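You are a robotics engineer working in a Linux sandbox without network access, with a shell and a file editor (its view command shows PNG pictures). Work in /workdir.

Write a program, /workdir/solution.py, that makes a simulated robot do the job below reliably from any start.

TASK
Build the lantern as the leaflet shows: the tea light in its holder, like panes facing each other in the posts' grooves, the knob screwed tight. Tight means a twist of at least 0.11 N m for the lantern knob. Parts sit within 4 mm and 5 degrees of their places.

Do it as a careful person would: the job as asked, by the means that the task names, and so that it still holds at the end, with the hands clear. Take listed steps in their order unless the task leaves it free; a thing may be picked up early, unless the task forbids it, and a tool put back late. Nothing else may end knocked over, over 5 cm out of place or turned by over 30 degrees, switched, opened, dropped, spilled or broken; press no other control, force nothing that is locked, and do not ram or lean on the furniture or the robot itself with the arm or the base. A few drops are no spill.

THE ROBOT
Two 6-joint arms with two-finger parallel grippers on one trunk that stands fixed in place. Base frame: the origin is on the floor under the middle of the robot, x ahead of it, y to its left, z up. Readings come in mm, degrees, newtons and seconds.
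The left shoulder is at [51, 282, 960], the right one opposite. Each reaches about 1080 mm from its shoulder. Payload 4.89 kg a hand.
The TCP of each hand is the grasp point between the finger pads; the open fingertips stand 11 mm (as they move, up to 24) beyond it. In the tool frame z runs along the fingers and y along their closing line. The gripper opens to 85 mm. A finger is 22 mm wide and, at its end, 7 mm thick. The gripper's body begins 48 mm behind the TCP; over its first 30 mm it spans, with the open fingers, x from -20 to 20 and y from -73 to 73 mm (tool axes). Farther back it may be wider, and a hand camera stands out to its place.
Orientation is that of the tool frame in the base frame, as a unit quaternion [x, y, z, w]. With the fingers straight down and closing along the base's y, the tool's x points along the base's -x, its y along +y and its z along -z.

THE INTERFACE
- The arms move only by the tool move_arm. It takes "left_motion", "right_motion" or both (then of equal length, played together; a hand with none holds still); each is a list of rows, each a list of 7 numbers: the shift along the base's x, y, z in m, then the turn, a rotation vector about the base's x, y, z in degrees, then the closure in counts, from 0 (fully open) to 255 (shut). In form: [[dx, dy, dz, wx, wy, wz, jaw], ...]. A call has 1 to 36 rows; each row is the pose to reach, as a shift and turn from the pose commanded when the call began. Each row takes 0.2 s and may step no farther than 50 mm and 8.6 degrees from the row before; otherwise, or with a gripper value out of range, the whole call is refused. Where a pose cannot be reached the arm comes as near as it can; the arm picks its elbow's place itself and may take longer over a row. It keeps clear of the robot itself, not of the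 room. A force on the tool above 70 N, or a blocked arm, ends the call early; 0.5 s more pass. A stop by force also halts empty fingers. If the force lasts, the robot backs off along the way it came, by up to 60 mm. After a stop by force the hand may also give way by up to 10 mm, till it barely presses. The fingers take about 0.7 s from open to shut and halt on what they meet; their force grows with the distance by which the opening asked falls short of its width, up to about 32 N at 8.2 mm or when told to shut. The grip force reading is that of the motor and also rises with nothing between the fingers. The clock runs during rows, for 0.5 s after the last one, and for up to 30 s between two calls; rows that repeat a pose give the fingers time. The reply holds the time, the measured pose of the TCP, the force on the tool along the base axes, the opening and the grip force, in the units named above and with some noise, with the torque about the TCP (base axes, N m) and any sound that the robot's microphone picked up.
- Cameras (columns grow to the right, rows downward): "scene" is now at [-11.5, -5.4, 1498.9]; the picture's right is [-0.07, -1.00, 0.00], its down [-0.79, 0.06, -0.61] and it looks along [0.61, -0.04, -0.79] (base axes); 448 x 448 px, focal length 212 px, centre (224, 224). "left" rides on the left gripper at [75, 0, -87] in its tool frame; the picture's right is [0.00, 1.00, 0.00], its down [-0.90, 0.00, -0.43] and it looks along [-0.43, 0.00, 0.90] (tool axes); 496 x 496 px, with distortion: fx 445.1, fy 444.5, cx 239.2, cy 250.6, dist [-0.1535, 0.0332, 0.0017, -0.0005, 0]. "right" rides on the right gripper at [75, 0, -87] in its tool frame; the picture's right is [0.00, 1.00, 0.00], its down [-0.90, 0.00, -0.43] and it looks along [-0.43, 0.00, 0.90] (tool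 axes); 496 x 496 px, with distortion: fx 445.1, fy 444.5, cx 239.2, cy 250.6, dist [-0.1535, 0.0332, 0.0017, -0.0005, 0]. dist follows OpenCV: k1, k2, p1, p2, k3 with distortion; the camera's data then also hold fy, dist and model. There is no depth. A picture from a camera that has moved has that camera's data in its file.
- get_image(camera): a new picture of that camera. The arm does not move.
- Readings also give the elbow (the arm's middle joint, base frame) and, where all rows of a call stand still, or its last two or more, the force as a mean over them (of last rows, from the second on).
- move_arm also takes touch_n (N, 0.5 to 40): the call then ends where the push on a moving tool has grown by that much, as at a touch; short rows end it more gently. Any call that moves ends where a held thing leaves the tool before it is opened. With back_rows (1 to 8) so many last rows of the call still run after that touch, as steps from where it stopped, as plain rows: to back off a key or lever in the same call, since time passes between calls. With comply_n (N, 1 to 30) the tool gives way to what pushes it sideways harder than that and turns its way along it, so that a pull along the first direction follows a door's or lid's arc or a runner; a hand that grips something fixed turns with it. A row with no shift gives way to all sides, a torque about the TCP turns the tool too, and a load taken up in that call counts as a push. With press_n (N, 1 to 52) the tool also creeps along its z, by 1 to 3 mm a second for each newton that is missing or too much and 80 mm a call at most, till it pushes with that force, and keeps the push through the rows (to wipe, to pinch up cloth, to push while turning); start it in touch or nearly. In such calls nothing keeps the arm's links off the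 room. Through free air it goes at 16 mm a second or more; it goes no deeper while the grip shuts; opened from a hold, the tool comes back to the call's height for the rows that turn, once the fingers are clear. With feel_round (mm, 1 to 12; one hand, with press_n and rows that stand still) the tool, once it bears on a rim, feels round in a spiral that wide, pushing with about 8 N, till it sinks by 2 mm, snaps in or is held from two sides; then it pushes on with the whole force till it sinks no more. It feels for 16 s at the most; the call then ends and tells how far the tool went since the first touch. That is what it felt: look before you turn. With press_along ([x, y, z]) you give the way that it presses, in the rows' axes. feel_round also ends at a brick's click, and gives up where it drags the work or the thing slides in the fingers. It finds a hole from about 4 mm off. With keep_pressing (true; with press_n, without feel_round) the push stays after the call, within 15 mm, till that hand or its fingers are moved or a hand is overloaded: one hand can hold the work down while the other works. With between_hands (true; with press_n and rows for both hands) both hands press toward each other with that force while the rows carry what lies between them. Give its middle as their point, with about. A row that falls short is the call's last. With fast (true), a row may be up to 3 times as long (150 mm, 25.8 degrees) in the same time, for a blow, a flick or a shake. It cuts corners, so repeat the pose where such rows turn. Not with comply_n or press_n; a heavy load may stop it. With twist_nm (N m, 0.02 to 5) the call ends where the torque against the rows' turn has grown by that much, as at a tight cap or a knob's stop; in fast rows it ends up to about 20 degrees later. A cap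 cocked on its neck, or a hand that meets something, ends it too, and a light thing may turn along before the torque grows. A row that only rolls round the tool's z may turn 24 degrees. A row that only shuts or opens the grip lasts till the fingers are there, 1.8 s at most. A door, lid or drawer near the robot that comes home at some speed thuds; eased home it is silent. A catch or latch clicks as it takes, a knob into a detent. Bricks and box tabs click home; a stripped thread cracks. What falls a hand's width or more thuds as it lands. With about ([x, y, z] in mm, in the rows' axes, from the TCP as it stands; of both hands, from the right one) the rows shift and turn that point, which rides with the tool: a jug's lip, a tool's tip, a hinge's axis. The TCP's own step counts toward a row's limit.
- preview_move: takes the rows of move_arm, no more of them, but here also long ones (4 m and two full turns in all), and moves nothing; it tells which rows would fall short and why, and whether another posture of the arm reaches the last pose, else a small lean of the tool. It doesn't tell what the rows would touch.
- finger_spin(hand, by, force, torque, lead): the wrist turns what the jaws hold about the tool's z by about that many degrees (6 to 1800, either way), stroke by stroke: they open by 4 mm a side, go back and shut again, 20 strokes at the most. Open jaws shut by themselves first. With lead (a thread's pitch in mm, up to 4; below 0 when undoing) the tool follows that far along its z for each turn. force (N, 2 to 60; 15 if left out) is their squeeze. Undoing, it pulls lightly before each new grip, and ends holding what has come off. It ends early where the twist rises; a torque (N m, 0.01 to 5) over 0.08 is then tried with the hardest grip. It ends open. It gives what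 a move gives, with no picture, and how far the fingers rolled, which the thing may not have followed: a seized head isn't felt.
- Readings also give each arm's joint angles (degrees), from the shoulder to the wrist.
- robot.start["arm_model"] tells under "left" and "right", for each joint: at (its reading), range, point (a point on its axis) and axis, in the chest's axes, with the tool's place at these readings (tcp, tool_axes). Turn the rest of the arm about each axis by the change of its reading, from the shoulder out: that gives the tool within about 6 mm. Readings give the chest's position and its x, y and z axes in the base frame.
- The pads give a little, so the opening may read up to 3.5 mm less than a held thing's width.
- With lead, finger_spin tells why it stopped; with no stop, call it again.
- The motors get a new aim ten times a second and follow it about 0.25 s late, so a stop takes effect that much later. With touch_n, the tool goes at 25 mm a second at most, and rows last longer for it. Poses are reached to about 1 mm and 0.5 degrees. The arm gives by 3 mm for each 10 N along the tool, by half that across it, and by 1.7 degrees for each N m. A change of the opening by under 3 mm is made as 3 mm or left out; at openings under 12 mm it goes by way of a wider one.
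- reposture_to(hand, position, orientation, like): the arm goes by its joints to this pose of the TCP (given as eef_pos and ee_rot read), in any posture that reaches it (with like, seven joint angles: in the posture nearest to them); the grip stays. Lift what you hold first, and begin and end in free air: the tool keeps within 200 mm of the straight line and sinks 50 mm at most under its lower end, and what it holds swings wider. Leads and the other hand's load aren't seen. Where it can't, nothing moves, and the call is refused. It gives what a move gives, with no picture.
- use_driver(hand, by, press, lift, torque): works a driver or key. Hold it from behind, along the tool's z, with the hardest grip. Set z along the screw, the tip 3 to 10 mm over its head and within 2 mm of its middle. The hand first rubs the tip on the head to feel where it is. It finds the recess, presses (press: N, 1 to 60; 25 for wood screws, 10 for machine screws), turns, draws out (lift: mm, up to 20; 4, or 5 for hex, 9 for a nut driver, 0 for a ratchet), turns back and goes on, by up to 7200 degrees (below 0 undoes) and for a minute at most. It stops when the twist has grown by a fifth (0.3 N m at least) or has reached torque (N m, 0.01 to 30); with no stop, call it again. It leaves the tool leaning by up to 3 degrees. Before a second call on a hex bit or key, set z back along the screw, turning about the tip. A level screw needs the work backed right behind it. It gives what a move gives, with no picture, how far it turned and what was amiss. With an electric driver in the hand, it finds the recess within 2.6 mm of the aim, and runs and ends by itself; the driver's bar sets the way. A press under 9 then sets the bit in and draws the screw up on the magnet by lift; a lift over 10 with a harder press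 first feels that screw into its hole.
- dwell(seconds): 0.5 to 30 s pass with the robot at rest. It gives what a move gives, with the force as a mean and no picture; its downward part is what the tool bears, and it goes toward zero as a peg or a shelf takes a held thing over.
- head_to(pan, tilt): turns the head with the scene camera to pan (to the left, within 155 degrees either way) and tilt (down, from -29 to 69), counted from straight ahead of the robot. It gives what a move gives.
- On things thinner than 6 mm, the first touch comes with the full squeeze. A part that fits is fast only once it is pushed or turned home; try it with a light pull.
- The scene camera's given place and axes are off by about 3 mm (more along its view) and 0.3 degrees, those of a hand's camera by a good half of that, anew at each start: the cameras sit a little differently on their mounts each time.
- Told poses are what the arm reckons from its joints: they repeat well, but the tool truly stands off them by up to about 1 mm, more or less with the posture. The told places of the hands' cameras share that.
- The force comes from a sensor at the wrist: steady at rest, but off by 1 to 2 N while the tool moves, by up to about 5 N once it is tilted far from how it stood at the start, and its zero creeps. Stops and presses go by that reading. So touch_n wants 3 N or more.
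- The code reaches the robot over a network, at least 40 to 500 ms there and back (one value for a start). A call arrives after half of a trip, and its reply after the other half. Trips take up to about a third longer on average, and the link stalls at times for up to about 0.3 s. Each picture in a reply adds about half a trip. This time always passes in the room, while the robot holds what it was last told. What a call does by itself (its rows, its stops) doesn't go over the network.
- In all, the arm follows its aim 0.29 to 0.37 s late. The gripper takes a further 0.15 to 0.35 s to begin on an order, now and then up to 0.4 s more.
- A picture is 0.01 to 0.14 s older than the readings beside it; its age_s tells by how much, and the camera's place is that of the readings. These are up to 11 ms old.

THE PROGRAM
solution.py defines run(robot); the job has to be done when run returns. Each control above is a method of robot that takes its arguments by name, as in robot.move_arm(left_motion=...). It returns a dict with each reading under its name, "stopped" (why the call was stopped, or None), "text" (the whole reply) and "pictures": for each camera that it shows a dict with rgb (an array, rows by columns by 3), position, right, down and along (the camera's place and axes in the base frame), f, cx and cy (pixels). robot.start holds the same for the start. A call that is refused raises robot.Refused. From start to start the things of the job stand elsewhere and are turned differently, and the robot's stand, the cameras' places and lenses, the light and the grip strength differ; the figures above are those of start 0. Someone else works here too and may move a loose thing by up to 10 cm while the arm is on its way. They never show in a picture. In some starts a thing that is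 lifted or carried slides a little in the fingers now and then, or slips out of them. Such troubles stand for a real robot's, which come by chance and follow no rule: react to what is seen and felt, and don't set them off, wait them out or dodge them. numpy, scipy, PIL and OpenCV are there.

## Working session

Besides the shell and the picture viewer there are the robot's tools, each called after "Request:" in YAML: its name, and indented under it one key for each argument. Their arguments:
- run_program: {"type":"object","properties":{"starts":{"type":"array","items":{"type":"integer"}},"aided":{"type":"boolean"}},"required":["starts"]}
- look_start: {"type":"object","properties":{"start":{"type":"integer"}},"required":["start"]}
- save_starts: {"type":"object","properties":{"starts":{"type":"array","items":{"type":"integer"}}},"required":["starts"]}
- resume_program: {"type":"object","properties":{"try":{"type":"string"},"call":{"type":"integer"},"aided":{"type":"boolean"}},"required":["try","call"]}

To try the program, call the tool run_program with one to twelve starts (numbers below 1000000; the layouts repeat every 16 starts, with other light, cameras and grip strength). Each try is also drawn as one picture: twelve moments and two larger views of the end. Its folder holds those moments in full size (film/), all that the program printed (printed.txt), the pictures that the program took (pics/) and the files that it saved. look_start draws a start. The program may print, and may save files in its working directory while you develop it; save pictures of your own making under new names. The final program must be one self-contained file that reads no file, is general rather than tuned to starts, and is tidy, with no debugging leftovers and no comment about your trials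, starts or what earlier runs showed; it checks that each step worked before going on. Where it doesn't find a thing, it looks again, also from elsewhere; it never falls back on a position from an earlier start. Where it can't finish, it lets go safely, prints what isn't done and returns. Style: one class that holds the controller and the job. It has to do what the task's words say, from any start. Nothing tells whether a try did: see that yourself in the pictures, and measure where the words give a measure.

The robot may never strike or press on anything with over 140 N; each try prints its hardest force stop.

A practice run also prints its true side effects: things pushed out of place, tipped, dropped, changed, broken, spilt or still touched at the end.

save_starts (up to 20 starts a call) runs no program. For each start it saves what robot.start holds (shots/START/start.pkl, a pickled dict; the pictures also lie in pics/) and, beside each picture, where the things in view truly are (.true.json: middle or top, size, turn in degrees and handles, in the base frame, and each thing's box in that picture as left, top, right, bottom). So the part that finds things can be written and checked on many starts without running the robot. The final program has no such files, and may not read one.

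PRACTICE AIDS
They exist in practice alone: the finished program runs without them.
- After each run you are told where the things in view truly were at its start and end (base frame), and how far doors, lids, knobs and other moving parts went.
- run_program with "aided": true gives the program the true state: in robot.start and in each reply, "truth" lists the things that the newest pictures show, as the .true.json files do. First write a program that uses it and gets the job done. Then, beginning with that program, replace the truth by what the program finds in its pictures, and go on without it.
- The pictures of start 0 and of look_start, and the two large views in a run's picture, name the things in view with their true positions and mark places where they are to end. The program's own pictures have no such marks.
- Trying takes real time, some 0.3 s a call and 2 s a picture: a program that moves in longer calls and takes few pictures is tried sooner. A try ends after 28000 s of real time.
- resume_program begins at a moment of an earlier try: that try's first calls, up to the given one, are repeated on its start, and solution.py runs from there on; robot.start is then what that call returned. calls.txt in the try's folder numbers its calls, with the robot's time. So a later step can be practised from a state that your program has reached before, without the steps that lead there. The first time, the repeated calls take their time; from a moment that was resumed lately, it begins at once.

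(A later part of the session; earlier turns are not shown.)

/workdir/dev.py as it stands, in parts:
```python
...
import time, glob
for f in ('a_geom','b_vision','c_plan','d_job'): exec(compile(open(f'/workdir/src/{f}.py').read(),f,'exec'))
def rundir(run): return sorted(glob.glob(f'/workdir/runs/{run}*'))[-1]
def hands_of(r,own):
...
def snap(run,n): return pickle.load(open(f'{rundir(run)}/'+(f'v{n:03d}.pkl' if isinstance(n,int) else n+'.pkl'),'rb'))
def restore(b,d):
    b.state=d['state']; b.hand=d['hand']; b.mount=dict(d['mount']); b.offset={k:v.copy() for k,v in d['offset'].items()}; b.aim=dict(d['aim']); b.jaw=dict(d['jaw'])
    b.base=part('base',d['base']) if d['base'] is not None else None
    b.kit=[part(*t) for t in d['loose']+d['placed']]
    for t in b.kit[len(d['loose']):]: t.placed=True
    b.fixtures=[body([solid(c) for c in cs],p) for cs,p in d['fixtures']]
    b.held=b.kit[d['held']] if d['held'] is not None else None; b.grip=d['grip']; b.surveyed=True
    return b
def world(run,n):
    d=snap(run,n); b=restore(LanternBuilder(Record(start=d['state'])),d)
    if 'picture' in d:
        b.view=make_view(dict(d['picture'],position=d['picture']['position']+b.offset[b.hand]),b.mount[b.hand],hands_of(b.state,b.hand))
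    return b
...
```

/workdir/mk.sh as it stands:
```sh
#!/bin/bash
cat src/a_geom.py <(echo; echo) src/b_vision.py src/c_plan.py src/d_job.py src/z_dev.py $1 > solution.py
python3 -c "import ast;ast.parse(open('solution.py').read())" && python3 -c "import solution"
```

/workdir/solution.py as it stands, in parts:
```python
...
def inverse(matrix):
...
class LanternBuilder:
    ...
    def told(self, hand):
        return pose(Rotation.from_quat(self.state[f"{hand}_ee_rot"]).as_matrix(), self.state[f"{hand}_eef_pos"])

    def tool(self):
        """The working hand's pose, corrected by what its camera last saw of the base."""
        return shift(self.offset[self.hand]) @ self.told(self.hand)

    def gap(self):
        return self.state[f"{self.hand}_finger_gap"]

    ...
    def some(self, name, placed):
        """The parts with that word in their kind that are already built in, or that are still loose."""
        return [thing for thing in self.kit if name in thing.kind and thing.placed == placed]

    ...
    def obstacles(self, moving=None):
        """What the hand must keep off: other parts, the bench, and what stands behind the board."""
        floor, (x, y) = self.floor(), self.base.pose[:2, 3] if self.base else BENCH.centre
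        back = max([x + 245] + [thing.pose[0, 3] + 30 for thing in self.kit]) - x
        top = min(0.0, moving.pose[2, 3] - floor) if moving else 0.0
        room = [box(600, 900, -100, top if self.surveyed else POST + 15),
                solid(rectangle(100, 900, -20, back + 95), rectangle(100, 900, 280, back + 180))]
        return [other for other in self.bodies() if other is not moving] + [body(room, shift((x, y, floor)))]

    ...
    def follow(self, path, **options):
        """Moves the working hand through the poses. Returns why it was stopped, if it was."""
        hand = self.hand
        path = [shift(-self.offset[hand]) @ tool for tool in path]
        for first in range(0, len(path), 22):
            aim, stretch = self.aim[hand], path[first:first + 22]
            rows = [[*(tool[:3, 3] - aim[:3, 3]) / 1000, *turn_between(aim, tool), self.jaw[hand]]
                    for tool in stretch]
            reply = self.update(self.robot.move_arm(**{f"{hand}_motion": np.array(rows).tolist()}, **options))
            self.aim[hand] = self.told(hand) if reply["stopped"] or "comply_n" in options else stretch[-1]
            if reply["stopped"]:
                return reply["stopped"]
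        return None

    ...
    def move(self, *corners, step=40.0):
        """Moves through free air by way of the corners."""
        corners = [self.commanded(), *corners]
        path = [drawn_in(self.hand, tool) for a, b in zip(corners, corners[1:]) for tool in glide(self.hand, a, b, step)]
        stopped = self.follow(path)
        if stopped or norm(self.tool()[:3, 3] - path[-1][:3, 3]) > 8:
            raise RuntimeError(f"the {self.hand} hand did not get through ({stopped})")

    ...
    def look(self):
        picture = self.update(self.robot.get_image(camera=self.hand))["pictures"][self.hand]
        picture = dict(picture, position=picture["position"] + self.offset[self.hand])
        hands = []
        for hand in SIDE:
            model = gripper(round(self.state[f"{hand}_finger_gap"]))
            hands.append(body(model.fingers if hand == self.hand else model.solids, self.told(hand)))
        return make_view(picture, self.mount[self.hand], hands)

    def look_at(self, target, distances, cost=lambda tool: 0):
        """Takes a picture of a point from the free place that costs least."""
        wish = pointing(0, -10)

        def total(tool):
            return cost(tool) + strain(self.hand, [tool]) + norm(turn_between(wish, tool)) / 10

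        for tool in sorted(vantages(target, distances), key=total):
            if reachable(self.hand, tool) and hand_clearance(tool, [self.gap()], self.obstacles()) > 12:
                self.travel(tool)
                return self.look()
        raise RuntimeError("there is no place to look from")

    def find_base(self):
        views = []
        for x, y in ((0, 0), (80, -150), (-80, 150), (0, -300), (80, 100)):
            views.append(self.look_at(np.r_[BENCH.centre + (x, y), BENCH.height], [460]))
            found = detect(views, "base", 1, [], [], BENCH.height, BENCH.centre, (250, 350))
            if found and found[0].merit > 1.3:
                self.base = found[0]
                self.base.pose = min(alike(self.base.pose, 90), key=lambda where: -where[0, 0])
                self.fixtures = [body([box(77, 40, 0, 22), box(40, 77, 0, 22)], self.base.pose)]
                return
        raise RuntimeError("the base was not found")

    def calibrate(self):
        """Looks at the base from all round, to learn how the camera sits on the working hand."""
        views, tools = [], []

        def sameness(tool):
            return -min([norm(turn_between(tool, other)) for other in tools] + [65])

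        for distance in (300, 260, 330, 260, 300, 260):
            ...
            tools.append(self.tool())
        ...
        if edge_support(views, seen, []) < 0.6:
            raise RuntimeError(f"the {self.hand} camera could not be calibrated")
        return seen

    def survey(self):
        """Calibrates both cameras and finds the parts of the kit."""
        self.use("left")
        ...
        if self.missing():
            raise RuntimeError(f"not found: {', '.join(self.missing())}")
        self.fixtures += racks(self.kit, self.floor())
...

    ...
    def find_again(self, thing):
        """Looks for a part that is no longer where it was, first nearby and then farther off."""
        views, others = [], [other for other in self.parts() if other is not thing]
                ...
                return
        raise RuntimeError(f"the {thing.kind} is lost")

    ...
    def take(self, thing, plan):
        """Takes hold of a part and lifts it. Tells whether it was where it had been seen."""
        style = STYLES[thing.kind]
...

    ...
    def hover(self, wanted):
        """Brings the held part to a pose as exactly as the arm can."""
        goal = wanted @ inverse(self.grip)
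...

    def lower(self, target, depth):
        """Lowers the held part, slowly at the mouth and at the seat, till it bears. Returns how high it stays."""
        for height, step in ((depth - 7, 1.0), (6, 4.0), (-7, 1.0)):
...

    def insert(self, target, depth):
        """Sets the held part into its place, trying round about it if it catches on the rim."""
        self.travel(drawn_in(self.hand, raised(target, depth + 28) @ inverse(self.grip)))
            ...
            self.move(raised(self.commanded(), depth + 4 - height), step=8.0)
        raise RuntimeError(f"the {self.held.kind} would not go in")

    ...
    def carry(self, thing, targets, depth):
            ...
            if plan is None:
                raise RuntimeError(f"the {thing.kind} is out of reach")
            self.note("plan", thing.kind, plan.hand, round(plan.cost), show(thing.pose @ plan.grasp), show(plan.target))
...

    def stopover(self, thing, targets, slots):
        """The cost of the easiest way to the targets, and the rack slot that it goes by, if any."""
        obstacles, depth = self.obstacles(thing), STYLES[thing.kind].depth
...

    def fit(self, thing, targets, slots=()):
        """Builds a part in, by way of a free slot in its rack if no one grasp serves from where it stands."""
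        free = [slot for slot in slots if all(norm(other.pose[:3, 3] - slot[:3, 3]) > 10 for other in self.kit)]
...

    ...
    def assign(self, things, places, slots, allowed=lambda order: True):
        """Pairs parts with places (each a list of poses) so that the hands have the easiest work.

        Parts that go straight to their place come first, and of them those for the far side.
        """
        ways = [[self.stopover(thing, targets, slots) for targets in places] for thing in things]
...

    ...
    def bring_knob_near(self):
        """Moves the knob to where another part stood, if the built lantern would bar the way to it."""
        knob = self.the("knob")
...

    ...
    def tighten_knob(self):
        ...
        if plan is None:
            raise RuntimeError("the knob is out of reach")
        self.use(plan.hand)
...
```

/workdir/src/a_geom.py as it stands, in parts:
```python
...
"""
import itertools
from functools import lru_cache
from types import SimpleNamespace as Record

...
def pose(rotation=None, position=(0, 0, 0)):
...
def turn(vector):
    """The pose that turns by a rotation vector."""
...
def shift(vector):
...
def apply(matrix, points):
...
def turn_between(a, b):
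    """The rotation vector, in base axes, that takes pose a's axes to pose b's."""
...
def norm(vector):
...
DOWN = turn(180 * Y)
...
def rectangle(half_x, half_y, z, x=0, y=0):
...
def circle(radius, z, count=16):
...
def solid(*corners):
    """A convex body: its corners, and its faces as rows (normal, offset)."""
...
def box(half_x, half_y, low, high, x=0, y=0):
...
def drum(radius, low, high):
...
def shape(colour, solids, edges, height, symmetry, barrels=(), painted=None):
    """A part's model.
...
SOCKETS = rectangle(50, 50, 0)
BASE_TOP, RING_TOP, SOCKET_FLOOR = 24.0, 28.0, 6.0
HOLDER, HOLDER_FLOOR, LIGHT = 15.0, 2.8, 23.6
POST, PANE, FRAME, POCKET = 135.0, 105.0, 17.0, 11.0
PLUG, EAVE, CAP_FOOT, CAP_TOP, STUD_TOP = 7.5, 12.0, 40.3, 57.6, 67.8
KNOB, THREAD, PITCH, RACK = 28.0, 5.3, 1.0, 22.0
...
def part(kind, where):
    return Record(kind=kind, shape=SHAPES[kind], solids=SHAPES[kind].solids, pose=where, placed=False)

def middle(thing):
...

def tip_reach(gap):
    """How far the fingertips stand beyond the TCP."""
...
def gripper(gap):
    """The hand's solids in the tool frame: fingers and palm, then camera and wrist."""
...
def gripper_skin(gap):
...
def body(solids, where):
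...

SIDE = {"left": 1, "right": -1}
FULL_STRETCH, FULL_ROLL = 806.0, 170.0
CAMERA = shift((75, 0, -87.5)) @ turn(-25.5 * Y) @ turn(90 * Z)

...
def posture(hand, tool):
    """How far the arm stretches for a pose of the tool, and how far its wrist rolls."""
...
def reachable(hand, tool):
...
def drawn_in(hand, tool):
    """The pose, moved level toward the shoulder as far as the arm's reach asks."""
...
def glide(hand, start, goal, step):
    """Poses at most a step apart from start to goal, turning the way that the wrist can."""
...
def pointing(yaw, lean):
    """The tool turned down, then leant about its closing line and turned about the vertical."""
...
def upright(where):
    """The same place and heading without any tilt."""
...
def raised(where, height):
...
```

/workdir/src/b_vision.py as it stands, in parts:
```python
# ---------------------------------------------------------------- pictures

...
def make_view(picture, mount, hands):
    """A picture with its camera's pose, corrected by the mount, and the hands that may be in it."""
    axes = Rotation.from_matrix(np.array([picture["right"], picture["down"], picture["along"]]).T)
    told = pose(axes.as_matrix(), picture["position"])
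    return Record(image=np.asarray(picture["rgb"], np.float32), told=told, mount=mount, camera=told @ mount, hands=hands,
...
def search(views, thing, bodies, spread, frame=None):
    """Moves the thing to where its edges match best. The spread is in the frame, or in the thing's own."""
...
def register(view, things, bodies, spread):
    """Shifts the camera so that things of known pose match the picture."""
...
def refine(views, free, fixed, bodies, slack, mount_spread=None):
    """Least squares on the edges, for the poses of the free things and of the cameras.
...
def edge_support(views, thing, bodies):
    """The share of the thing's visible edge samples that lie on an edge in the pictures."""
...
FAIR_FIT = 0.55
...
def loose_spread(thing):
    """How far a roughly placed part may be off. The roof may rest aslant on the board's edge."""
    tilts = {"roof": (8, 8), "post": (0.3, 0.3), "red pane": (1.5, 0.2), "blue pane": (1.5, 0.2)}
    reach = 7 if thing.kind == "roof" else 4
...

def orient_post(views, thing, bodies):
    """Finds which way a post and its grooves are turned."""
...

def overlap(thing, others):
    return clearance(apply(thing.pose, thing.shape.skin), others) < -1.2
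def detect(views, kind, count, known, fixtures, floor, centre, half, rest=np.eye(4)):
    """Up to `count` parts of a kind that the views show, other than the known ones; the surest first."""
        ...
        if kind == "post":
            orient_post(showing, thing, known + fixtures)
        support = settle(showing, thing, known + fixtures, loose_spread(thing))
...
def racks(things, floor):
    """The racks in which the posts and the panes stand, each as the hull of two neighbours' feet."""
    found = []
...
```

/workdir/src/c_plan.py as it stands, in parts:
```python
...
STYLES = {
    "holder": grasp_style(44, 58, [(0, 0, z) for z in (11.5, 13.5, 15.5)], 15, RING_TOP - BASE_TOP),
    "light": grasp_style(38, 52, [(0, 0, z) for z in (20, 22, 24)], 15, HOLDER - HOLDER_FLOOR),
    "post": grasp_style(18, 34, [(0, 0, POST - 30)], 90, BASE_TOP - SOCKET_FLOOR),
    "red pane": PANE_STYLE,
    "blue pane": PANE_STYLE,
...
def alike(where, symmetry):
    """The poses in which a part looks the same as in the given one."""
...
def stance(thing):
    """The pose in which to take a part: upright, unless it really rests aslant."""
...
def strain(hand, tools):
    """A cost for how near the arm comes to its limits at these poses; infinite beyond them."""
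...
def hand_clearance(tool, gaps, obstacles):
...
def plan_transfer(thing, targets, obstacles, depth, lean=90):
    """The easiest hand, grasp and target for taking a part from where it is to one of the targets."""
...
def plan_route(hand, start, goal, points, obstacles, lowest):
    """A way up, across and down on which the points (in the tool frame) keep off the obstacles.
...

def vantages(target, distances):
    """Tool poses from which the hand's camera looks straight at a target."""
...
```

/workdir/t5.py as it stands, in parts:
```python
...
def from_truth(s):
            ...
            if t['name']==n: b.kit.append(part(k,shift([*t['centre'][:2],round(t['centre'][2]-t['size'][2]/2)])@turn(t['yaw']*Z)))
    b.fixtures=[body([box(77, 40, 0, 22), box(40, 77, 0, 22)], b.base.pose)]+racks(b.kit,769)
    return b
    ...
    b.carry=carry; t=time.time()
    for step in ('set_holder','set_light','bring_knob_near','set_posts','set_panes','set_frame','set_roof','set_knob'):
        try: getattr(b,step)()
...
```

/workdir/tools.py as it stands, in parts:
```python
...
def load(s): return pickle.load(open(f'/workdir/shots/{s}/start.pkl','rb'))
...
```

```bash
cd /workdir && cp -r src tmp/src_v1 && cat > src/d_job.py <<'E'
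# ---------------------------------------------------------------- the job

KIT = {"frame": 1, "roof": 1, "holder": 1, "light": 1, "knob": 1, "red pane": 2, "blue pane": 2, "post": 4}
BENCH = Record(centre=np.array([750.0, -100.0]), height=770.0)
TWIST = 0.18
FIRM_SPREAD = np.array([0.8, 0.5, 0.5, 0.3, 1.2, 0.4])
SLID_SPREAD = np.array([5, 0.7, 7, 0.5, 6, 0.5])
BUILT_SPREAD = np.array([0.6, 0.6, 0.2, 0.2, 0.2, 1.0])
SEATED_SPREAD = np.array([1.5, 1.5, 1.5, 0.6, 0.6, 2.0])
CLOSE_SLACK = (0.12, 0.02)


class LanternBuilder:
    """One hand works at a time; the other is parked, or watches from the side while a part is set in."""

    def __init__(self, robot):
        self.robot = robot
        self.state = robot.start
        self.mount = {hand: np.eye(4) for hand in SIDE}
        self.offset = {hand: np.zeros(3) for hand in SIDE}
        self.aim = {hand: self.told(hand) for hand in SIDE}
        self.jaw = dict.fromkeys(SIDE, 0)
        self.hand = "right"
        self.base = None
        self.kit, self.fixtures = [], []
        self.held, self.grip = None, None
        self.surveyed = False

    # ------------------------------------------------------------ what is known

    def told(self, hand):
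        return pose(Rotation.from_quat(self.state[f"{hand}_ee_rot"]).as_matrix(), self.state[f"{hand}_eef_pos"])

    def tool(self):
        """The working hand's pose, corrected by what its camera last saw of the base."""
        return shift(self.offset[self.hand]) @ self.told(self.hand)

    def commanded(self):
        return shift(self.offset[self.hand]) @ self.aim[self.hand]

    def gap(self):
        return self.state[f"{self.hand}_finger_gap"]

    def holding(self):
        if self.held is None:
            return False
        width = STYLES[self.held.kind].width
        return max(1.0, width - 3.5) < self.gap() < width + 2

    def hand_body(self, hand, whole=True):
        model = gripper(round(self.state[f"{hand}_finger_gap"]))
        return body(model.solids if whole else model.fingers, shift(self.offset[hand]) @ self.told(hand))

    def floor(self):
        return self.base.pose[2, 3] if self.base else BENCH.height

    def parts(self):
        return ([self.base] if self.base else []) + self.kit

    def the(self, kind):
        return next(thing for thing in self.kit if thing.kind == kind)

    def some(self, name, placed):
        """The parts with that word in their kind that are already built in, or that are still loose."""
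        return [thing for thing in self.kit if name in thing.kind and thing.placed == placed]

    def bodies(self):
        return self.parts() + self.fixtures

    def obstacles(self, moving=None):
        """What the hand must keep off: other parts, the bench, and what stands behind the board."""
        floor, (x, y) = self.floor(), self.base.pose[:2, 3] if self.base else BENCH.centre
        back = max([x + 245] + [thing.pose[0, 3] + 30 for thing in self.kit]) - x
        top = min(0.0, moving.pose[2, 3] - floor) if moving else 0.0
        room = [box(600, 900, -100, top if self.surveyed else POST + 15),
                solid(rectangle(100, 900, -20, back + 95), rectangle(100, 900, 280, back + 180))]
        return [other for other in self.bodies() if other is not moving] + [body(room, shift((x, y, floor)))]

    # ------------------------------------------------------------ moving

    def update(self, reply):
        self.state = {**self.state, **reply}
        if self.held:
            self.held.pose = self.tool() @ self.grip
        return reply

    def follow(self, path, **options):
        """Moves the working hand through the poses. Returns why it was stopped, if it was."""
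        hand = self.hand
        path = [shift(-self.offset[hand]) @ tool for tool in path]
        for first in range(0, len(path), 22):
            aim, stretch = self.aim[hand], path[first:first + 22]
            rows = [[*(tool[:3, 3] - aim[:3, 3]) / 1000, *turn_between(aim, tool), self.jaw[hand]]
                    for tool in stretch]
            reply = self.update(self.robot.move_arm(**{f"{hand}_motion": np.array(rows).tolist()}, **options))
            self.aim[hand] = self.told(hand) if reply["stopped"] else stretch[-1]
            if "left the tool" in (reply["stopped"] or ""):
                raise RuntimeError("a part slipped out of the fingers")
            if reply["stopped"]:
                return reply["stopped"]
        return None

    def move(self, *corners, step=40.0):
        """Moves through free air by way of the corners."""
        corners = [self.commanded(), *corners]
        path = [drawn_in(self.hand, tool) for a, b in zip(corners, corners[1:])
                for tool in glide(self.hand, a, b, step)]
        stopped = self.follow(path)
        if stopped or norm(self.tool()[:3, 3] - path[-1][:3, 3]) > 8:
            self.aim[self.hand] = self.told(self.hand) if stopped else self.aim[self.hand]
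            raise RuntimeError(f"the {self.hand} hand did not get through")

    def lift(self, height, step=8.0):
        self.move(raised(self.commanded(), height), step=step)

    def sink(self, way, force, step):
        """Goes slowly down, and tells whether something was touched on the way."""
        start = self.commanded()
        return self.follow(glide(self.hand, start, raised(start, -way), step), touch_n=force) is not None

    def travel(self, goal):
        points = gripper_skin(round(self.gap()))
        if self.held:
            points = np.vstack([points, apply(self.grip, self.held.shape.skin)])
        obstacles = self.obstacles(self.held) + [self.hand_body(OTHER[self.hand])]
        corners = plan_route(self.hand, self.commanded(), goal, points, obstacles, self.floor() + 80)
        if corners is None:
            raise RuntimeError(f"there is no free way for the {self.hand} hand")
        self.move(*corners[1:])

    def set_gap(self, gap):
        jaw = round(np.interp(gap, [0, 11.2, 35.2, 60.5, 85], [255, 220, 150, 75, 0]))
        if jaw != self.jaw[self.hand]:
            self.jaw[self.hand] = jaw
            self.follow([self.commanded()])

    @contextmanager
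    def other_hand(self):
        """Lets the idle hand stand in as the working one."""
        hand, held = self.hand, self.held
        self.hand, self.held = OTHER[hand], None
        try:
            yield
        finally:
            self.hand, self.held = hand, held

    def use(self, hand):
        """Makes a hand the working one, and parks the other out of its way."""
        self.hand = hand
        with self.other_hand():
            park = shift((430, 430 * SIDE[self.hand], 1100)) @ DOWN
            if norm(self.tool()[:3, 3] - park[:3, 3]) > 10:
                self.travel(park)
            self.set_gap(85)

    # ------------------------------------------------------------ looking

    def look(self):
        picture = self.update(self.robot.get_image(camera=self.hand))["pictures"][self.hand]
        picture = dict(picture, position=picture["position"] + self.offset[self.hand])
        return make_view(picture, self.mount[self.hand], [self.hand_body(hand, hand != self.hand) for hand in SIDE])

    def look_at(self, target, distances, cost=lambda tool: 0):
        """Takes a picture of a point from the free place that costs least."""
        wish = pointing(0, -10)

        def total(tool):
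            return cost(tool) + strain(self.hand, [tool]) + norm(turn_between(wish, tool)) / 10

        for tool in sorted(vantages(target, distances), key=total):
            if reachable(self.hand, tool) and hand_clearance(tool, [self.gap()], self.obstacles()) > 12:
                self.travel(tool)
                return self.look()
        raise RuntimeError("there is no place to look from")

    def watch(self, thing):
        """Brings the idle hand's camera to where it sees a part and the base from the side."""
        busy = body([drum(135, -400, 30)], self.commanded())
        with self.other_hand():
            for tool in side_vantages(self.hand, (middle(thing) + middle(self.base)) / 2):
                if reachable(self.hand, tool) and hand_clearance(tool, [85], self.obstacles() + [busy]) > 15:
                    self.travel(tool)
                    break

    def look_twice(self, near):
        """Pictures from both hands, set right by the base and by what is built on it.

        They also tell how far the working hand, near a point, is off its told place.
        """
        with self.other_hand():
            side = self.look()
        own = self.look()
        told = own.camera
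        built = [thing for kind in ("post", "frame", "roof") for thing in self.some(kind, True)]
        register(side, [self.base] + built, self.bodies(), [1, 1, 1, 0.05, 0.05, 0.1])
        refine([own, side], [(thing, BUILT_SPREAD, None) for thing in built], [self.base], self.bodies(), (0.6, 0.05))
        self.offset[self.hand] += apply(own.camera @ inverse(told), near) - near
        self.update({})
        for view in (own, side):
            view.told = view.camera @ inverse(view.mount)
        return [own, side]

    # ------------------------------------------------------------ finding the parts

    def find_base(self):
        views = []
        for x, y in ((0, 0), (80, -150), (-80, 150), (0, -300), (80, 100)):
            views.append(self.look_at(np.r_[BENCH.centre + (x, y), BENCH.height], [460]))
            found = detect(views, "base", 1, [], [], BENCH.height, BENCH.centre, (250, 350))
            if found:
                self.base = found[0]
                self.base.pose = min(alike(self.base.pose, 90), key=lambda where: -where[0, 0])
                self.fixtures = [body([box(77, 40, 0, 22), box(40, 77, 0, 22)], self.base.pose)]
                return
        raise RuntimeError("the base was not found")

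    def calibrate(self):
        """Looks at the base from all round, to learn how the camera sits on the working hand."""
        views, tools = [], []

        def sameness(tool):
            return -min([norm(turn_between(tool, other)) for other in tools] + [65])

        for distance in (300, 260, 330, 260, 300, 260):
            views.append(self.look_at(apply(self.base.pose, BASE_TOP * Z), [distance, distance + 50], sameness))
            tools.append(self.tool())
        seen = part("base", self.base.pose)
        search(views[:1], seen, [], np.array([4, 4, 3, 0.3, 0.3, 1]))
        for view in views[1:]:
            register(view, [seen], [], [3, 3, 3, 0.1, 0.1, 0.4])
        for _ in range(2):
            self.mount[self.hand] = self.mount[self.hand] @ refine(
                views, [(seen, [5, 5, 5, 0.3, 0.3, 1], None)], [], [], (0.2, 0.03), (2, 0.25))
            for view in views:
                view.mount = self.mount[self.hand]
        if edge_support(views, seen, []) < FAIR_FIT:
            raise RuntimeError(f"the {self.hand} camera could not be calibrated")
        return seen

    def missing(self):
        counts = {kind: count - sum(thing.kind == kind for thing in self.kit) for kind, count in KIT.items()}
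        return {kind: count for kind, count in counts.items() if count}

    def take_stock(self, views):
        for kind, count in self.missing().items():
            self.kit += detect(views, kind, count, self.parts(), self.fixtures, self.floor(),
                               self.base.pose[:2, 3] + (40, 0), (260, 480))

    def survey(self):
        """Calibrates both cameras and finds the parts of the kit."""
        self.use("left")
        self.use("right")
        self.find_base()
        views = []
        for hand, spots in (("right", ((50, 0), (50, -170), (50, -330), (170, -230))),
                            ("left", ((50, 130), (50, 290)))):
            self.use(hand)
            seen = self.calibrate()
            if hand == "right":
                self.base.pose = seen.pose
            self.offset[hand] += middle(self.base) - middle(seen)
            views += [self.look_at(self.base.pose[:3, 3] + (*spot, 0), [430]) for spot in spots]
        self.take_stock(views)
        for spot in itertools.product((110, -30), (250, 0, -280), (0,)):
            if self.missing():
                self.use("left" if spot[1] > 0 else "right")
                views.append(self.look_at(self.base.pose[:3, 3] + spot, [380]))
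                self.take_stock(views)
        if self.missing():
            raise RuntimeError(f"not found: {', '.join(self.missing())}")
        for thing in self.kit:
            thing.home = stance(thing)
        self.fixtures += racks(self.kit, self.floor())
        self.surveyed = True

    def sight(self, thing, share):
        """Looks at a loose part once more, and follows it if it is still about where it was."""
        seen = part(thing.kind, thing.pose)
        others = [other for other in self.bodies() if other is not thing]
        spread = share * loose_spread(thing) * (1, 1, 0.1, 1, 1, 1)
        if settle([self.look()], seen, others, spread, CLOSE_SLACK) < FAIR_FIT:
            raise RuntimeError(f"the {thing.kind} is not where it was")
        thing.pose = seen.pose

    def find_again(self, thing):
        """Looks for a part that is no longer where it was, first nearby and then farther off."""
        self.use(self.hand)
        views, others = [], [other for other in self.parts() if other is not thing]
        for x, y, reach in ((0, 0, 130), (-40, 70, 150), (40, -70, 150), (-80, -150, 300), (0, 150, 300)):
            views.append(self.look_at(np.r_[thing.pose[:2, 3] + (x, y), self.floor()], [330 + reach / 3]))
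            found = len(views) > 1 and detect(views, thing.kind, 1, others, self.fixtures, self.floor(),
                                              thing.pose[:2, 3], (reach, reach))
            if found:
                thing.pose = found[0].pose
                return
        raise RuntimeError(f"the {thing.kind} is lost")

    def locate(self, thing, target):
        """Finds a part that was let go: at the target if it was over it, or else on the bench."""
        if norm(thing.pose[:2, 3] - target[:2, 3]) < 10:
            views = self.look_twice(middle(thing))
            for thing.pose in (thing.pose, target):
                if settle(views, thing, self.bodies(), SEATED_SPREAD, CLOSE_SLACK) > FAIR_FIT:
                    turn_grooves(views, thing, self.bodies())
                    return
        self.find_again(thing)

    # ------------------------------------------------------------ carrying a part

    def take(self, thing, plan):
        """Takes hold of a part and lifts it."""
        opening = STYLES[thing.kind].opening
        self.use(plan.hand)
        self.set_gap(opening)
        tips = apply(stance(thing) @ plan.grasp, gripper_skin(opening))[:, 2].min()
        above = apply(thing.pose, thing.shape.skin)[:, 2].max() - tips + 8
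        for height, share in ((above + 50, 1.0), (above, 0.5)):
            self.travel(drawn_in(self.hand, raised(stance(thing) @ plan.grasp, height)))
            self.sight(thing, share)
        self.move(raised(stance(thing) @ plan.grasp, above))
        if self.sink(above, 5, step=3.0):
            raise RuntimeError(f"the fingers met something on their way to the {thing.kind}")
        self.sight(thing, 0.3)
        if thing.pose[2, 3] < self.floor() + 3:
            thing.home = stance(thing)
        self.set_gap(0)
        error = inverse(self.tool()) @ thing.pose @ plan.grasp
        self.held, self.grip = thing, shift(error[:3, 3] * (1, 0, 1)) @ inverse(plan.grasp)
        if not self.holding():
            raise RuntimeError(f"the fingers missed the {thing.kind}")
        self.lift(35)

    def check_grip(self):
        """Measures how the held part lies in the fingers, for it may have slid."""
        thing = self.held
        views = self.look_twice(thing.pose[:3, 3])
        tool = self.tool()
        pads, best = tool @ shift(8 * Z), None
        for spread in (FIRM_SPREAD, SLID_SPREAD, SLID_SPREAD * (2.5, 1, 2.5, 1, 2.5, 1)):
            thing.pose = tool @ self.grip
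            search(views, thing, self.bodies(), spread, pads)
            refine([Record(**vars(view)) for view in views], [(thing, FIRM_SPREAD, pads)], [], self.bodies(),
                   CLOSE_SLACK)
            fit = Record(support=edge_support(views, thing, self.bodies()), grip=inverse(tool) @ thing.pose)
            if best is None or fit.support > best.support + 0.03:
                best = fit
            if best.support > 0.93:
                break
        if best.support < FAIR_FIT or not self.holding():
            raise RuntimeError(f"the {thing.kind} is not well in the fingers")
        self.grip = best.grip
        self.update({})
        return best.support

    def hover(self, wanted):
        """Brings the held part to a pose as exactly as the arm can."""
        goal = wanted @ inverse(self.grip)
        for _ in range(4):
            self.move(raised(goal, 3), goal, step=15.0)
            miss = wanted[:3, 3] - self.held.pose[:3, 3]
            if norm(miss[:2]) < 0.5:
                break
            goal = shift(0.6 * miss) @ goal

    def lower(self, target, depth):
        """Lowers the held part, slowly at the mouth and at the seat, till it bears."""
        for height, step in ((depth - 7, 1.0), (10, 4.0), (-7, 1.0)):
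            way = self.held.pose[2, 3] - target[2, 3] - height
            if way > 0.5 and self.sink(way, 4 + step / 2, step):
                break

    def insert(self, target, depth):
        """Sets the held part into its place, trying round about it if it catches on the rim."""
        self.use(self.hand)
        self.travel(drawn_in(self.hand, raised(target, depth + 28) @ inverse(self.grip)))
        self.watch(self.held)
        self.check_grip()
        self.move(raised(target, depth + 12) @ inverse(self.grip), step=15.0)
        self.check_grip()
        for miss in np.vstack([np.zeros((2, 3)), circle(0.9, 0, 4), circle(1.8, 0, 6)]):
            self.hover(shift(miss) @ raised(target, depth + 4))
            self.lower(target, depth)
            self.check_grip()
            height = self.held.pose[2, 3] - target[2, 3]
            if height < np.clip(depth / 2, 2, 3):
                return
            self.lift(depth + 6 - height)
        raise RuntimeError(f"the {self.held.kind} would not go in")

    def set_back(self):
        """Returns a part that is still held to where it stood, or else sets it on what is below it."""
        with suppress(RuntimeError):
            if self.holding():
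                self.insert(self.held.home, RACK if self.held.shape.height > 100 else 0)
                return
        with suppress(RuntimeError):
            if self.holding():
                self.sink(self.held.pose[2, 3] - self.floor() + 15, 5, step=3.0)

    def carry(self, thing, targets, depth):
        """Takes a loose part and sets it into one of the targets. After a mishap it begins anew."""
        for _ in range(5):
            plan = plan_transfer(thing, targets, self.obstacles(thing), depth)
            if plan is None:
                raise RuntimeError(f"the {thing.kind} is out of reach")
            try:
                self.take(thing, plan)
                self.insert(plan.target, depth)
            except RuntimeError as trouble:
                print(f"Starting on the {thing.kind} again: {trouble}.")
                self.set_back()
            self.held = None
            self.set_gap(STYLES[thing.kind].opening)
            self.lift(50, step=15.0)
            self.locate(thing, plan.target)
            if sits(thing, plan.target):
                return
        raise RuntimeError(f"the {thing.kind} could not be set in")

    # ------------------------------------------------------------ choosing the ways

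    def stopover(self, thing, targets, slots):
        """The cost of the easiest way to the targets, and the rack slot that it goes by, if any."""
        obstacles, depth = self.obstacles(thing), STYLES[thing.kind].depth
        direct = plan_transfer(thing, targets, obstacles, depth)
        ways = [(direct.cost if direct else 1000, None)]
        for slot in slots if ways[0][0] > 60 else []:
            clear = [other for other in obstacles if norm(other.pose[:3, 3] - slot[:3, 3]) > 5]
            first = plan_transfer(thing, alike(slot, 90 if thing.kind == "post" else 180), clear, RACK)
            second = first and plan_transfer(part(thing.kind, first.target), targets, clear, depth)
            if second:
                ways.append((20 + first.cost + second.cost, first.target))
        return min(ways, key=lambda way: way[0])

    def slots(self, thing):
        """The places in the racks that take such a part."""
        return [other.home for other in self.kit if other.shape.height == thing.shape.height > 100]

    def fit(self, thing, targets):
        """Builds a part in, by way of a free slot in its rack if no one grasp serves from where it stands."""
        free = [slot for slot in self.slots(thing)
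                if all(norm(other.pose[:3, 3] - slot[:3, 3]) > 10 for other in self.kit)]
        slot = self.stopover(thing, targets, free)[1] if free else None
        if slot is not None:
            self.carry(thing, [slot], RACK)
        self.carry(thing, targets, STYLES[thing.kind].depth)
        thing.placed = True

    def assign(self, things, places, allowed=lambda order: True):
        """Pairs parts with places (each a list of poses) so that the hands have the easiest work.

        Parts that go straight to their place come first, and of them those for the far side.
        """
        ways = [[self.stopover(thing, targets, self.slots(thing)) for targets in places] for thing in things]
        orders = filter(allowed, itertools.permutations(range(len(places))))
        order = min(orders, key=lambda order: sum(row[k][0] for row, k in zip(ways, order)))
        turns = sorted(range(len(things)),
                       key=lambda n: (ways[n][order[n]][1] is not None, -places[order[n]][0][0, 3]))
        return [(things[n], order[n]) for n in turns]

    # ------------------------------------------------------------ the leaflet's steps

    def set_holder(self):
        self.fit(self.the("holder"), alike(raised(self.base.pose, BASE_TOP), 0))

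    def set_light(self):
        self.fit(self.the("light"), alike(raised(self.base.pose, BASE_TOP + HOLDER_FLOOR), 0))

    def bring_knob_near(self):
        """Moves the knob to where another part stood, if the built lantern would bar the way to it."""
        knob, style = self.the("knob"), STYLES["knob"]
        roof = part("roof", raised(self.base.pose, SOCKET_FLOOR + POST - POCKET + FRAME - PLUG))
        obstacles = self.obstacles(knob) + [roof, body([box(66, 66, 0, SOCKET_FLOOR + POST)], self.base.pose)]
        targets = alike(raised(roof.pose, CAP_TOP + THREAD), 0)

        def cost(where):
            plan = plan_transfer(part("knob", where), targets, obstacles, style.depth)
            return plan.cost if plan else 1000

        spot = min((thing.home for thing in self.some("", True)), key=cost)
        if cost(knob.pose) > cost(spot) + 25:
            self.carry(knob, alike(spot, 0), 0)

    def set_posts(self):
        self.bring_knob_near()
        places = [[self.base.pose @ shift(socket + SOCKET_FLOOR * Z) @ turn(90 * k * Z)]
                  for k, socket in enumerate(SOCKETS)]
        for post, k in self.assign(self.some("post", False), places):
            self.fit(post, places[k])

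    def post_tops(self):
        """The tops of the placed posts, in the order of the sockets."""
        tops = [apply(post.pose, POST * Z) for post in self.some("post", True)]
        return np.array([min(tops, key=lambda top: norm(top - socket)) for socket in apply(self.base.pose, SOCKETS)])

    def pane_place(self, side):
        a, b = self.post_tops()[[side, (side + 1) % 4]]
        yaw = np.degrees(np.arctan2(b[1] - a[1], b[0] - a[0]))
        return alike(shift(np.r_[(a + b)[:2] / 2, self.floor() + BASE_TOP]) @ turn(yaw * Z), 180)

    def set_panes(self):
        panes = sorted(self.some("pane", False), key=lambda pane: pane.kind)
        places = [self.pane_place(side) for side in range(4)]
        for pane, side in self.assign(panes, places, lambda order: (order[0] - order[1]) % 2 == 0):
            self.fit(pane, self.pane_place(side))

    def set_frame(self):
        centre = np.r_[self.post_tops().mean(0)[:2], self.floor() + SOCKET_FLOOR + POST - POCKET]
        self.fit(self.the("frame"), alike(pose(self.base.pose[:3, :3], centre), 90))

    def set_roof(self):
        self.fit(self.the("roof"), alike(raised(upright(self.the("frame").pose), FRAME - PLUG), 90))

    def set_knob(self):
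        self.fit(self.the("knob"), alike(raised(upright(self.the("roof").pose), CAP_TOP + THREAD), 0))

    def knob_height(self):
        """How far the knob stands above its seat on the roof."""
        knob = self.the("knob")
        views = self.look_twice(middle(knob))
        if settle(views, knob, self.bodies(), np.array([1, 1, 1.5, 0.3, 0.3, 1e-3]), CLOSE_SLACK) < FAIR_FIT:
            raise RuntimeError("the knob is not seen on its stud")
        return (inverse(self.the("roof").pose) @ knob.pose)[2, 3] - CAP_TOP

    def spin(self, degrees):
        """Turns the knob with the fingers. Tells whether the twist rose to that of a tight knob."""
        reply = self.update(self.robot.finger_spin(hand=self.hand, by=degrees, force=15, torque=TWIST,
                                                   lead=PITCH * float(np.sign(degrees))))
        self.aim[self.hand] = self.told(self.hand)
        self.jaw[self.hand] = None
        self.set_gap(STYLES["knob"].opening)
        return "torque asked for" in (reply["stopped"] or "")

    def tighten_knob(self):
        """Screws the knob down till it is on its seat and has twice running resisted the full twist."""
        knob, roof = self.the("knob"), self.the("roof")
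        plan = plan_transfer(knob, [stance(knob)], self.obstacles(knob), 0, lean=0)
        if plan is None:
            raise RuntimeError("the knob is out of reach")
        self.use(plan.hand)
        self.set_gap(STYLES["knob"].opening)
        self.travel(drawn_in(self.hand, raised(stance(knob) @ plan.grasp, 45)))
        self.watch(knob)
        self.knob_height()
        stops, square = 0, roof.pose
        for _ in range(12):
            self.move(stance(knob) @ plan.grasp, step=9.0)
            resisted = self.spin(540)
            seated = self.knob_height() < 1.5
            if resisted and not seated:
                self.spin(-300)
            stops = stops + 1 if resisted and seated else 0
            if stops == 2:
                break
        self.lift(60, step=15.0)
        if stops < 2:
            raise RuntimeError("the knob did not come tight")
        self.knob_height()
        if not sits(roof, square):
            raise RuntimeError("the roof has turned with the knob")

    def build(self):
        steps = [("finding the parts", self.survey), ("the holder", self.set_holder),
                 ("the tea light", self.set_light), ("the posts", self.set_posts), ("the panes", self.set_panes),
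                 ("the top frame", self.set_frame), ("the roof", self.set_roof), ("the knob", self.set_knob),
                 ("tightening the knob", self.tighten_knob)]
        try:
            while steps:
                steps[0][1]()
                steps.pop(0)
            print("The lantern is built.")
        except (RuntimeError, self.robot.Refused) as trouble:
            print(f"Stopped, as {trouble}. Not done: {', '.join(name for name, _ in steps)}.")
        for hand in (OTHER[self.hand], self.hand):
            with suppress(RuntimeError, self.robot.Refused):
                self.use(hand)
E
python3 - <<'E'
import os; os.chdir('/workdir')
p='src/a_geom.py'; s=open(p).read()
s=s.replace("import itertools\n","import itertools\nfrom contextlib import contextmanager, suppress\n")
s=s.replace('SIDE = {"left": 1, "right": -1}\n','SIDE = {"left": 1, "right": -1}\nOTHER = {"left": "right", "right": "left"}\n')
s=s.replace("pose=where, placed=False)","pose=where, home=where, placed=False)")
s=s.replace('''def tip_reach(gap):''','''def sits(thing, place):
    """Whether a part is at a place, well within what the job allows."""
    off = middle(thing) - apply(place, thing.shape.height / 2 * Z)
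    return norm(off) < 3 and norm(turn_between(place, thing.pose)) < 4.5


def tip_reach(gap):''')
open(p,'w').write(s)
p='src/b_vision.py'; s=open(p).read()
a=s.index('def orient_post'); b=s.index('def overlap')
s=s[:a]+'''def best_of(views, thing, bodies, poses):
    """Gives the thing that one of the poses which the views support best."""
    supports = [edge_support(views, part(thing.kind, where), [other for other in bodies if other is not thing])
                for where in poses]
    thing.pose = poses[int(np.argmax(supports))]


def turn_grooves(views, thing, bodies):
    """Finds which of a post's sides have the grooves."""
    if thing.kind == "post":
        best_of(views, thing, bodies, alike(thing.pose, 90))


def square_post(views, thing, bodies):
    """Finds which way a post is turned."""
    poses = []
    for thing.pose in alike(thing.pose, 30)[:3]:
        search(views, thing, bodies, np.array([3, 3, 0.3, 0.4, 0.4, 12]), thing.pose @ shift(POST * Z))
        poses.append(thing.pose)
    best_of(views, thing, bodies, poses)
    turn_grooves(views, thing, bodies)


'''+s[b:]
s=s.replace("orient_post(showing","square_post(showing")
open(p,'w').write(s)
p='src/c_plan.py'; s=open(p).read()
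a=s.index('def vantages')
s=s[:a]+'''def aimed(attitude, target, distance):
    """The tool's pose with this attitude in which its camera looks straight at a target."""
    camera = attitude @ CAMERA
    return shift(target - distance * camera[:3, 2] - camera[:3, 3]) @ attitude


def vantages(target, distances):
    """Tool poses from which the hand's camera sees a target from above."""
    for distance, yaw, lean, sway in itertools.product(distances, range(0, 360, 30),
                                                       (-40, -25, -10, 5, 20), (0, -25, 25)):
        yield aimed(pointing(yaw, lean) @ turn(sway * X), target, distance)


def side_vantages(hand, target):
    """Tool poses from which the hand's camera sees a target aslant from the hand's own side, the best first."""
    for distance, yaw in itertools.product((380, 430, 480, 540), (45, 58, 32)):
        yield aimed(pointing(-yaw * SIDE[hand], 35), target, distance)


'''
open(p,'w').write(s)
E
cat > src/z_dev.py <<'E'


import pickle, time, traceback
np.set_printoptions(suppress=True, precision=2, linewidth=170)
def show(T): return np.r_[T[:3,3],Rotation.from_matrix(T[:3,:3]).as_euler('xyz',degrees=True)].round(2)
T0 = time.time()
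def LOG(*a):
    with open('log.txt','a') as f: print(*a, file=f)
class Counting:
    def __init__(self, robot, count=0): self.r = robot; self.count = count; self.start = robot.start; self.Refused = robot.Refused
    def __getattr__(self, name):
        def call(**k):
            self.count += 1
            reply = getattr(self.r, name)(**k)
            heard = [l for l in reply['text'].split('\n') if 'sound' in l or 'heard' in l]
            if heard or (reply.get('stopped') and 'as much as was asked' not in reply['stopped']): LOG('   !!', self.count, reply.get('stopped'), heard)
            return reply
        return call
_settle = settle
def settle(*a, **k):
    settle.last = _settle(*a, **k); return settle.last
class Dev(LanternBuilder):
    n = 0
    def note(self, *a): LOG(f"[{self.state['clock']:.0f}] c{self.robot.count} v{self.n}", *a)
    def mark(self, name):
        pickle.dump(self.snapshot(), open(name + '.pkl', 'wb')); self.note('== mark', name, 'real', round(time.time() - T0))
    def snapshot(self):
        return dict(hand=self.hand, mount=dict(self.mount), offset={k: v.copy() for k, v in self.offset.items()}, base=self.base and self.base.pose,
                    kit=[(t.kind, t.pose, t.home, t.placed) for t in self.kit], fixtures=[([s.corners for s in f.solids], f.pose) for f in self.fixtures],
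                    held=next((k for k, t in enumerate(self.kit) if t is self.held), None), grip=self.grip, aim=dict(self.aim), jaw=dict(self.jaw),
                    state={k: v for k, v in self.state.items() if k != 'pictures'}, count=self.robot.count, surveyed=self.surveyed)
    def look(self):
        v = super().look()
        self.n += 1
        d = self.snapshot(); d['picture'] = self.state['pictures'][self.hand]
        pickle.dump(d, open(f'v{self.n:03d}.pkl', 'wb'))
        return v
    def look_twice(self, near):
        o = self.offset[self.hand].copy(); r = super().look_twice(near); self.doff = self.offset[self.hand] - o; return r
    def sight(self, thing, share):
        p = thing.pose
        try: super().sight(thing, share)
        finally: self.note('sight', thing.kind, round(settle.last, 2), show(thing.pose) - show(p))
    def take(self, thing, plan):
        self.mark(f'take{self.robot.count:03d}')
        self.note('plan', thing.kind, plan.hand, round(plan.cost), show(thing.pose @ plan.grasp), show(plan.target))
        self.target = plan.target
        try: super().take(thing, plan)
        finally: self.note('gap', self.gap(), self.state[self.hand + '_gripper_force'], self.state[self.hand + '_eef_pos'])
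    def check_grip(self):
        g = self.grip; s = None
        try: s = super().check_grip(); return s
        finally: self.note('grip', s and round(s, 2), show(shift(-8 * Z) @ self.grip @ inverse(g) @ shift(8 * Z)), 'off', self.doff, 'at', show(inverse(self.target) @ self.tool() @ self.grip))
    def insert(self, target, depth):
        self.target = target; super().insert(target, depth)
    def lower(self, target, depth):
        a = self.held.pose[:3, 3] - target[:3, 3]; super().lower(target, depth)
        self.note('tap from', a, 'to', self.held.pose[:3, 3] - target[:3, 3], self.state[self.hand + '_ft_force'])
    def set_back(self):
        self.note('MISHAP', traceback.format_exc().strip().split('\n')[-1], self.gap(), self.state[self.hand + '_eef_pos']); self.mark(f'mishap{self.robot.count:03d}'); super().set_back()
    def find_again(self, thing):
        p = thing.pose; super().find_again(thing); self.note('FOUND', thing.kind, show(thing.pose), 'moved', thing.pose[:3, 3] - p[:3, 3])
    def locate(self, thing, target):
        super().locate(thing, target); self.note('placed', thing.kind, round(settle.last, 2), show(inverse(target) @ thing.pose))
    def knob_height(self):
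        h = None
        try: h = super().knob_height(); return h
        finally: self.note('knob', h and round(h, 2), round(settle.last, 2), 'roof', show(inverse(self.base.pose) @ self.the('roof').pose))
    def spin(self, d):
        r = super().spin(d); self.note('spin', self.state.get('fingers rolled'), r); return r
def marked(name):
    def step(self): getattr(LanternBuilder, name)(self); self.mark(name)
    setattr(Dev, name, step)
for _n in ('survey','set_holder','set_light','set_posts','set_panes','set_frame','set_roof','set_knob','tighten_knob'): marked(_n)
def restore(b, d):
    if isinstance(d, str): d = pickle.load(open(d, 'rb'))
    b.state = {**d['state'], **b.state}; b.hand=d['hand']; b.mount=dict(d['mount']); b.offset={k:v.copy() for k,v in d['offset'].items()}; b.aim=dict(d['aim']); b.jaw=dict(d['jaw'])
    b.base=part('base',d['base']) if d['base'] is not None else None
    if 'kit' not in d: d['kit']=[(k,p,p,False) for k,p in d['loose']]+[(k,p,p,True) for k,p in d['placed']]
    b.kit=[part(k,p) for k,p,_,_ in d['kit']]
    for t,(_,_,h,p) in zip(b.kit,d['kit']): t.home=h; t.placed=p
    b.fixtures=[body([solid(c) for c in cs],p) for cs,p in d['fixtures']]
    b.held=b.kit[d['held']] if d['held'] is not None else None; b.grip=d['grip']; b.surveyed=d.get('surveyed',True)
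    if hasattr(b.robot,'count'): b.robot.count=d.get('count',0)
    return b
E
cat > e6.py <<'E'
def run(robot):
    b = Dev(Counting(robot)); b.build(); b.mark('end')
E
python3 - <<'E'
import os; os.chdir('/workdir')
s=open('dev.py').read()
s=s.replace("('a_geom','b_vision','c_plan','d_job')","('a_geom','b_vision','c_plan','d_job','z_dev')")
a=s.index('def restore'); b=s.index('def world')
s=s[:a]+s[b:]
s=s.replace("b.mount[b.hand],hands_of(b.state,b.hand))","b.mount[b.hand],[b.hand_body(h,h!=b.hand) for h in SIDE])")
open('dev.py','w').write(s)
s=open('t5.py').read()
s=s.replace("'bring_knob_near',","").replace("b.fixtures=[body","[setattr(t,'home',t.pose) for t in b.kit]; b.fixtures=[body")
open('t5.py','w').write(s)
E
./mk.sh e6.py; python3 t5.py 1; python3 t6.py 013_start54 013_start49; python3 - <<'E'
from dev import *
w=world('013_start54',1); print([ (round(t.merit,2)) for t in detect([w.view],'base',1,[],[],770,BENCH.centre,(250,350))])
for h in SIDE:
  for b in ((680,0),(830,-200),(680,-100),(780,0)):
    print(h,b,[tuple(np.round(posture(h,t))) for t in list(side_vantages(h,np.r_[b,880.]))[:10:3]], next(side_vantages(h,np.r_[b,880.]))[:3,3])
E
```

```text
1 32 hold:r0(5) ligh:r0(0) post:r0(11) post:r8(19) post:r0(4) post:r0(5) blue:r8(23) blue:l32(58) red :l32(51) red *:l40(56) red :r8(32) fram:r0(13) roof:r0(6) knob:r8(15)
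54 14.6 {} ['roof [-16.3  -3.2   1. ] 1 s0.97']
49 16.6 {} ['red pane [0.4 1.7 0.4] 1 s0.93']
[np.float64(1.29)]
left (680, 0) [(np.float64(371.0), np.float64(34.0)), (np.float64(357.0), np.float64(39.0)), (np.float64(350.0), np.float64(45.0)), (np.float64(355.0), np.float64(54.0))] [ 525.07  154.93 1038.46]
left (830, -200) [(np.float64(580.0), np.float64(18.0)), (np.float64(550.0), np.float64(20.0)), (np.float64(524.0), np.float64(21.0)), (np.float64(497.0), np.float64(23.0))] [ 675.07  -45.07 1038.46]
left (680, -100) [(np.float64(414.0), np.float64(22.0)), (np.float64(392.0), np.float64(24.0)), (np.float64(376.0), np.float64(27.0)), (np.float64(366.0), np.float64(33.0))] [ 525.07   54.93 1038.46]
left (780, 0) [(np.float64(452.0), np.float64(35.0)), (np.float64(432.0), np.float64(39.0)), (np.float64(418.0), np.float64(43.0)), (np.float64(409.0), np.float64(50.0))] [ 625.07  154.93 1038.46]
right (680, 0) [(np.float64(371.0), np.float64(-34.0)), (np.float64(357.0), np.float64(-39.0)), (np.float64(350.0), np.float64(-45.0)), (np.float64(355.0), np.float64(-54.0))] [ 525.07 -154.93 1038.46]
right (830, -200) [(np.float64(474.0), np.float64(-59.0)), (np.float64(466.0), np.float64(-64.0)), (np.float64(463.0), np.float64(-70.0)), (np.float64(468.0), np.float64(-78.0))] [ 675.07 -354.93 1038.46]
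right (680, -100) [(np.float64(350.0), np.float64(-50.0)), (np.float64(346.0), np.float64(-57.0)), (np.float64(351.0), np.float64(-66.0)), (np.float64(371.0), np.float64(-80.0))] [ 525.07 -254.93 1038.46]
right (780, 0) [(np.float64(452.0), np.float64(-35.0)), (np.float64(432.0), np.float64(-39.0)), (np.float64(418.0), np.float64(-43.0)), (np.float64(409.0), np.float64(-50.0))] [ 625.07 -154.93 1038.46]
```

```bash
cd /workdir && python3 - <<'E'
p='src/d_job.py'; s=open(p).read()
s=s.replace("            self.aim[self.hand] = self.told(self.hand) if stopped else self.aim[self.hand]\n","")
s=s.replace('''            if found:
                self.base = found[0]''','''            if found and found[0].merit > 1.1:
                self.base = found[0]''')
s=s.replace('''            for thing.pose in (thing.pose, target):
''','''            for guess in (thing.pose, target):
                thing.pose = guess
''')
open(p,'w').write(s)
p='src/b_vision.py'; s=open(p).read()
s=s.replace('''    for thing.pose in alike(thing.pose, 30)[:3]:
''','''    for guess in alike(thing.pose, 30)[:3]:
        thing.pose = guess
''')
open(p,'w').write(s)
E
./mk.sh e6.py
```

```text
(no output)
```

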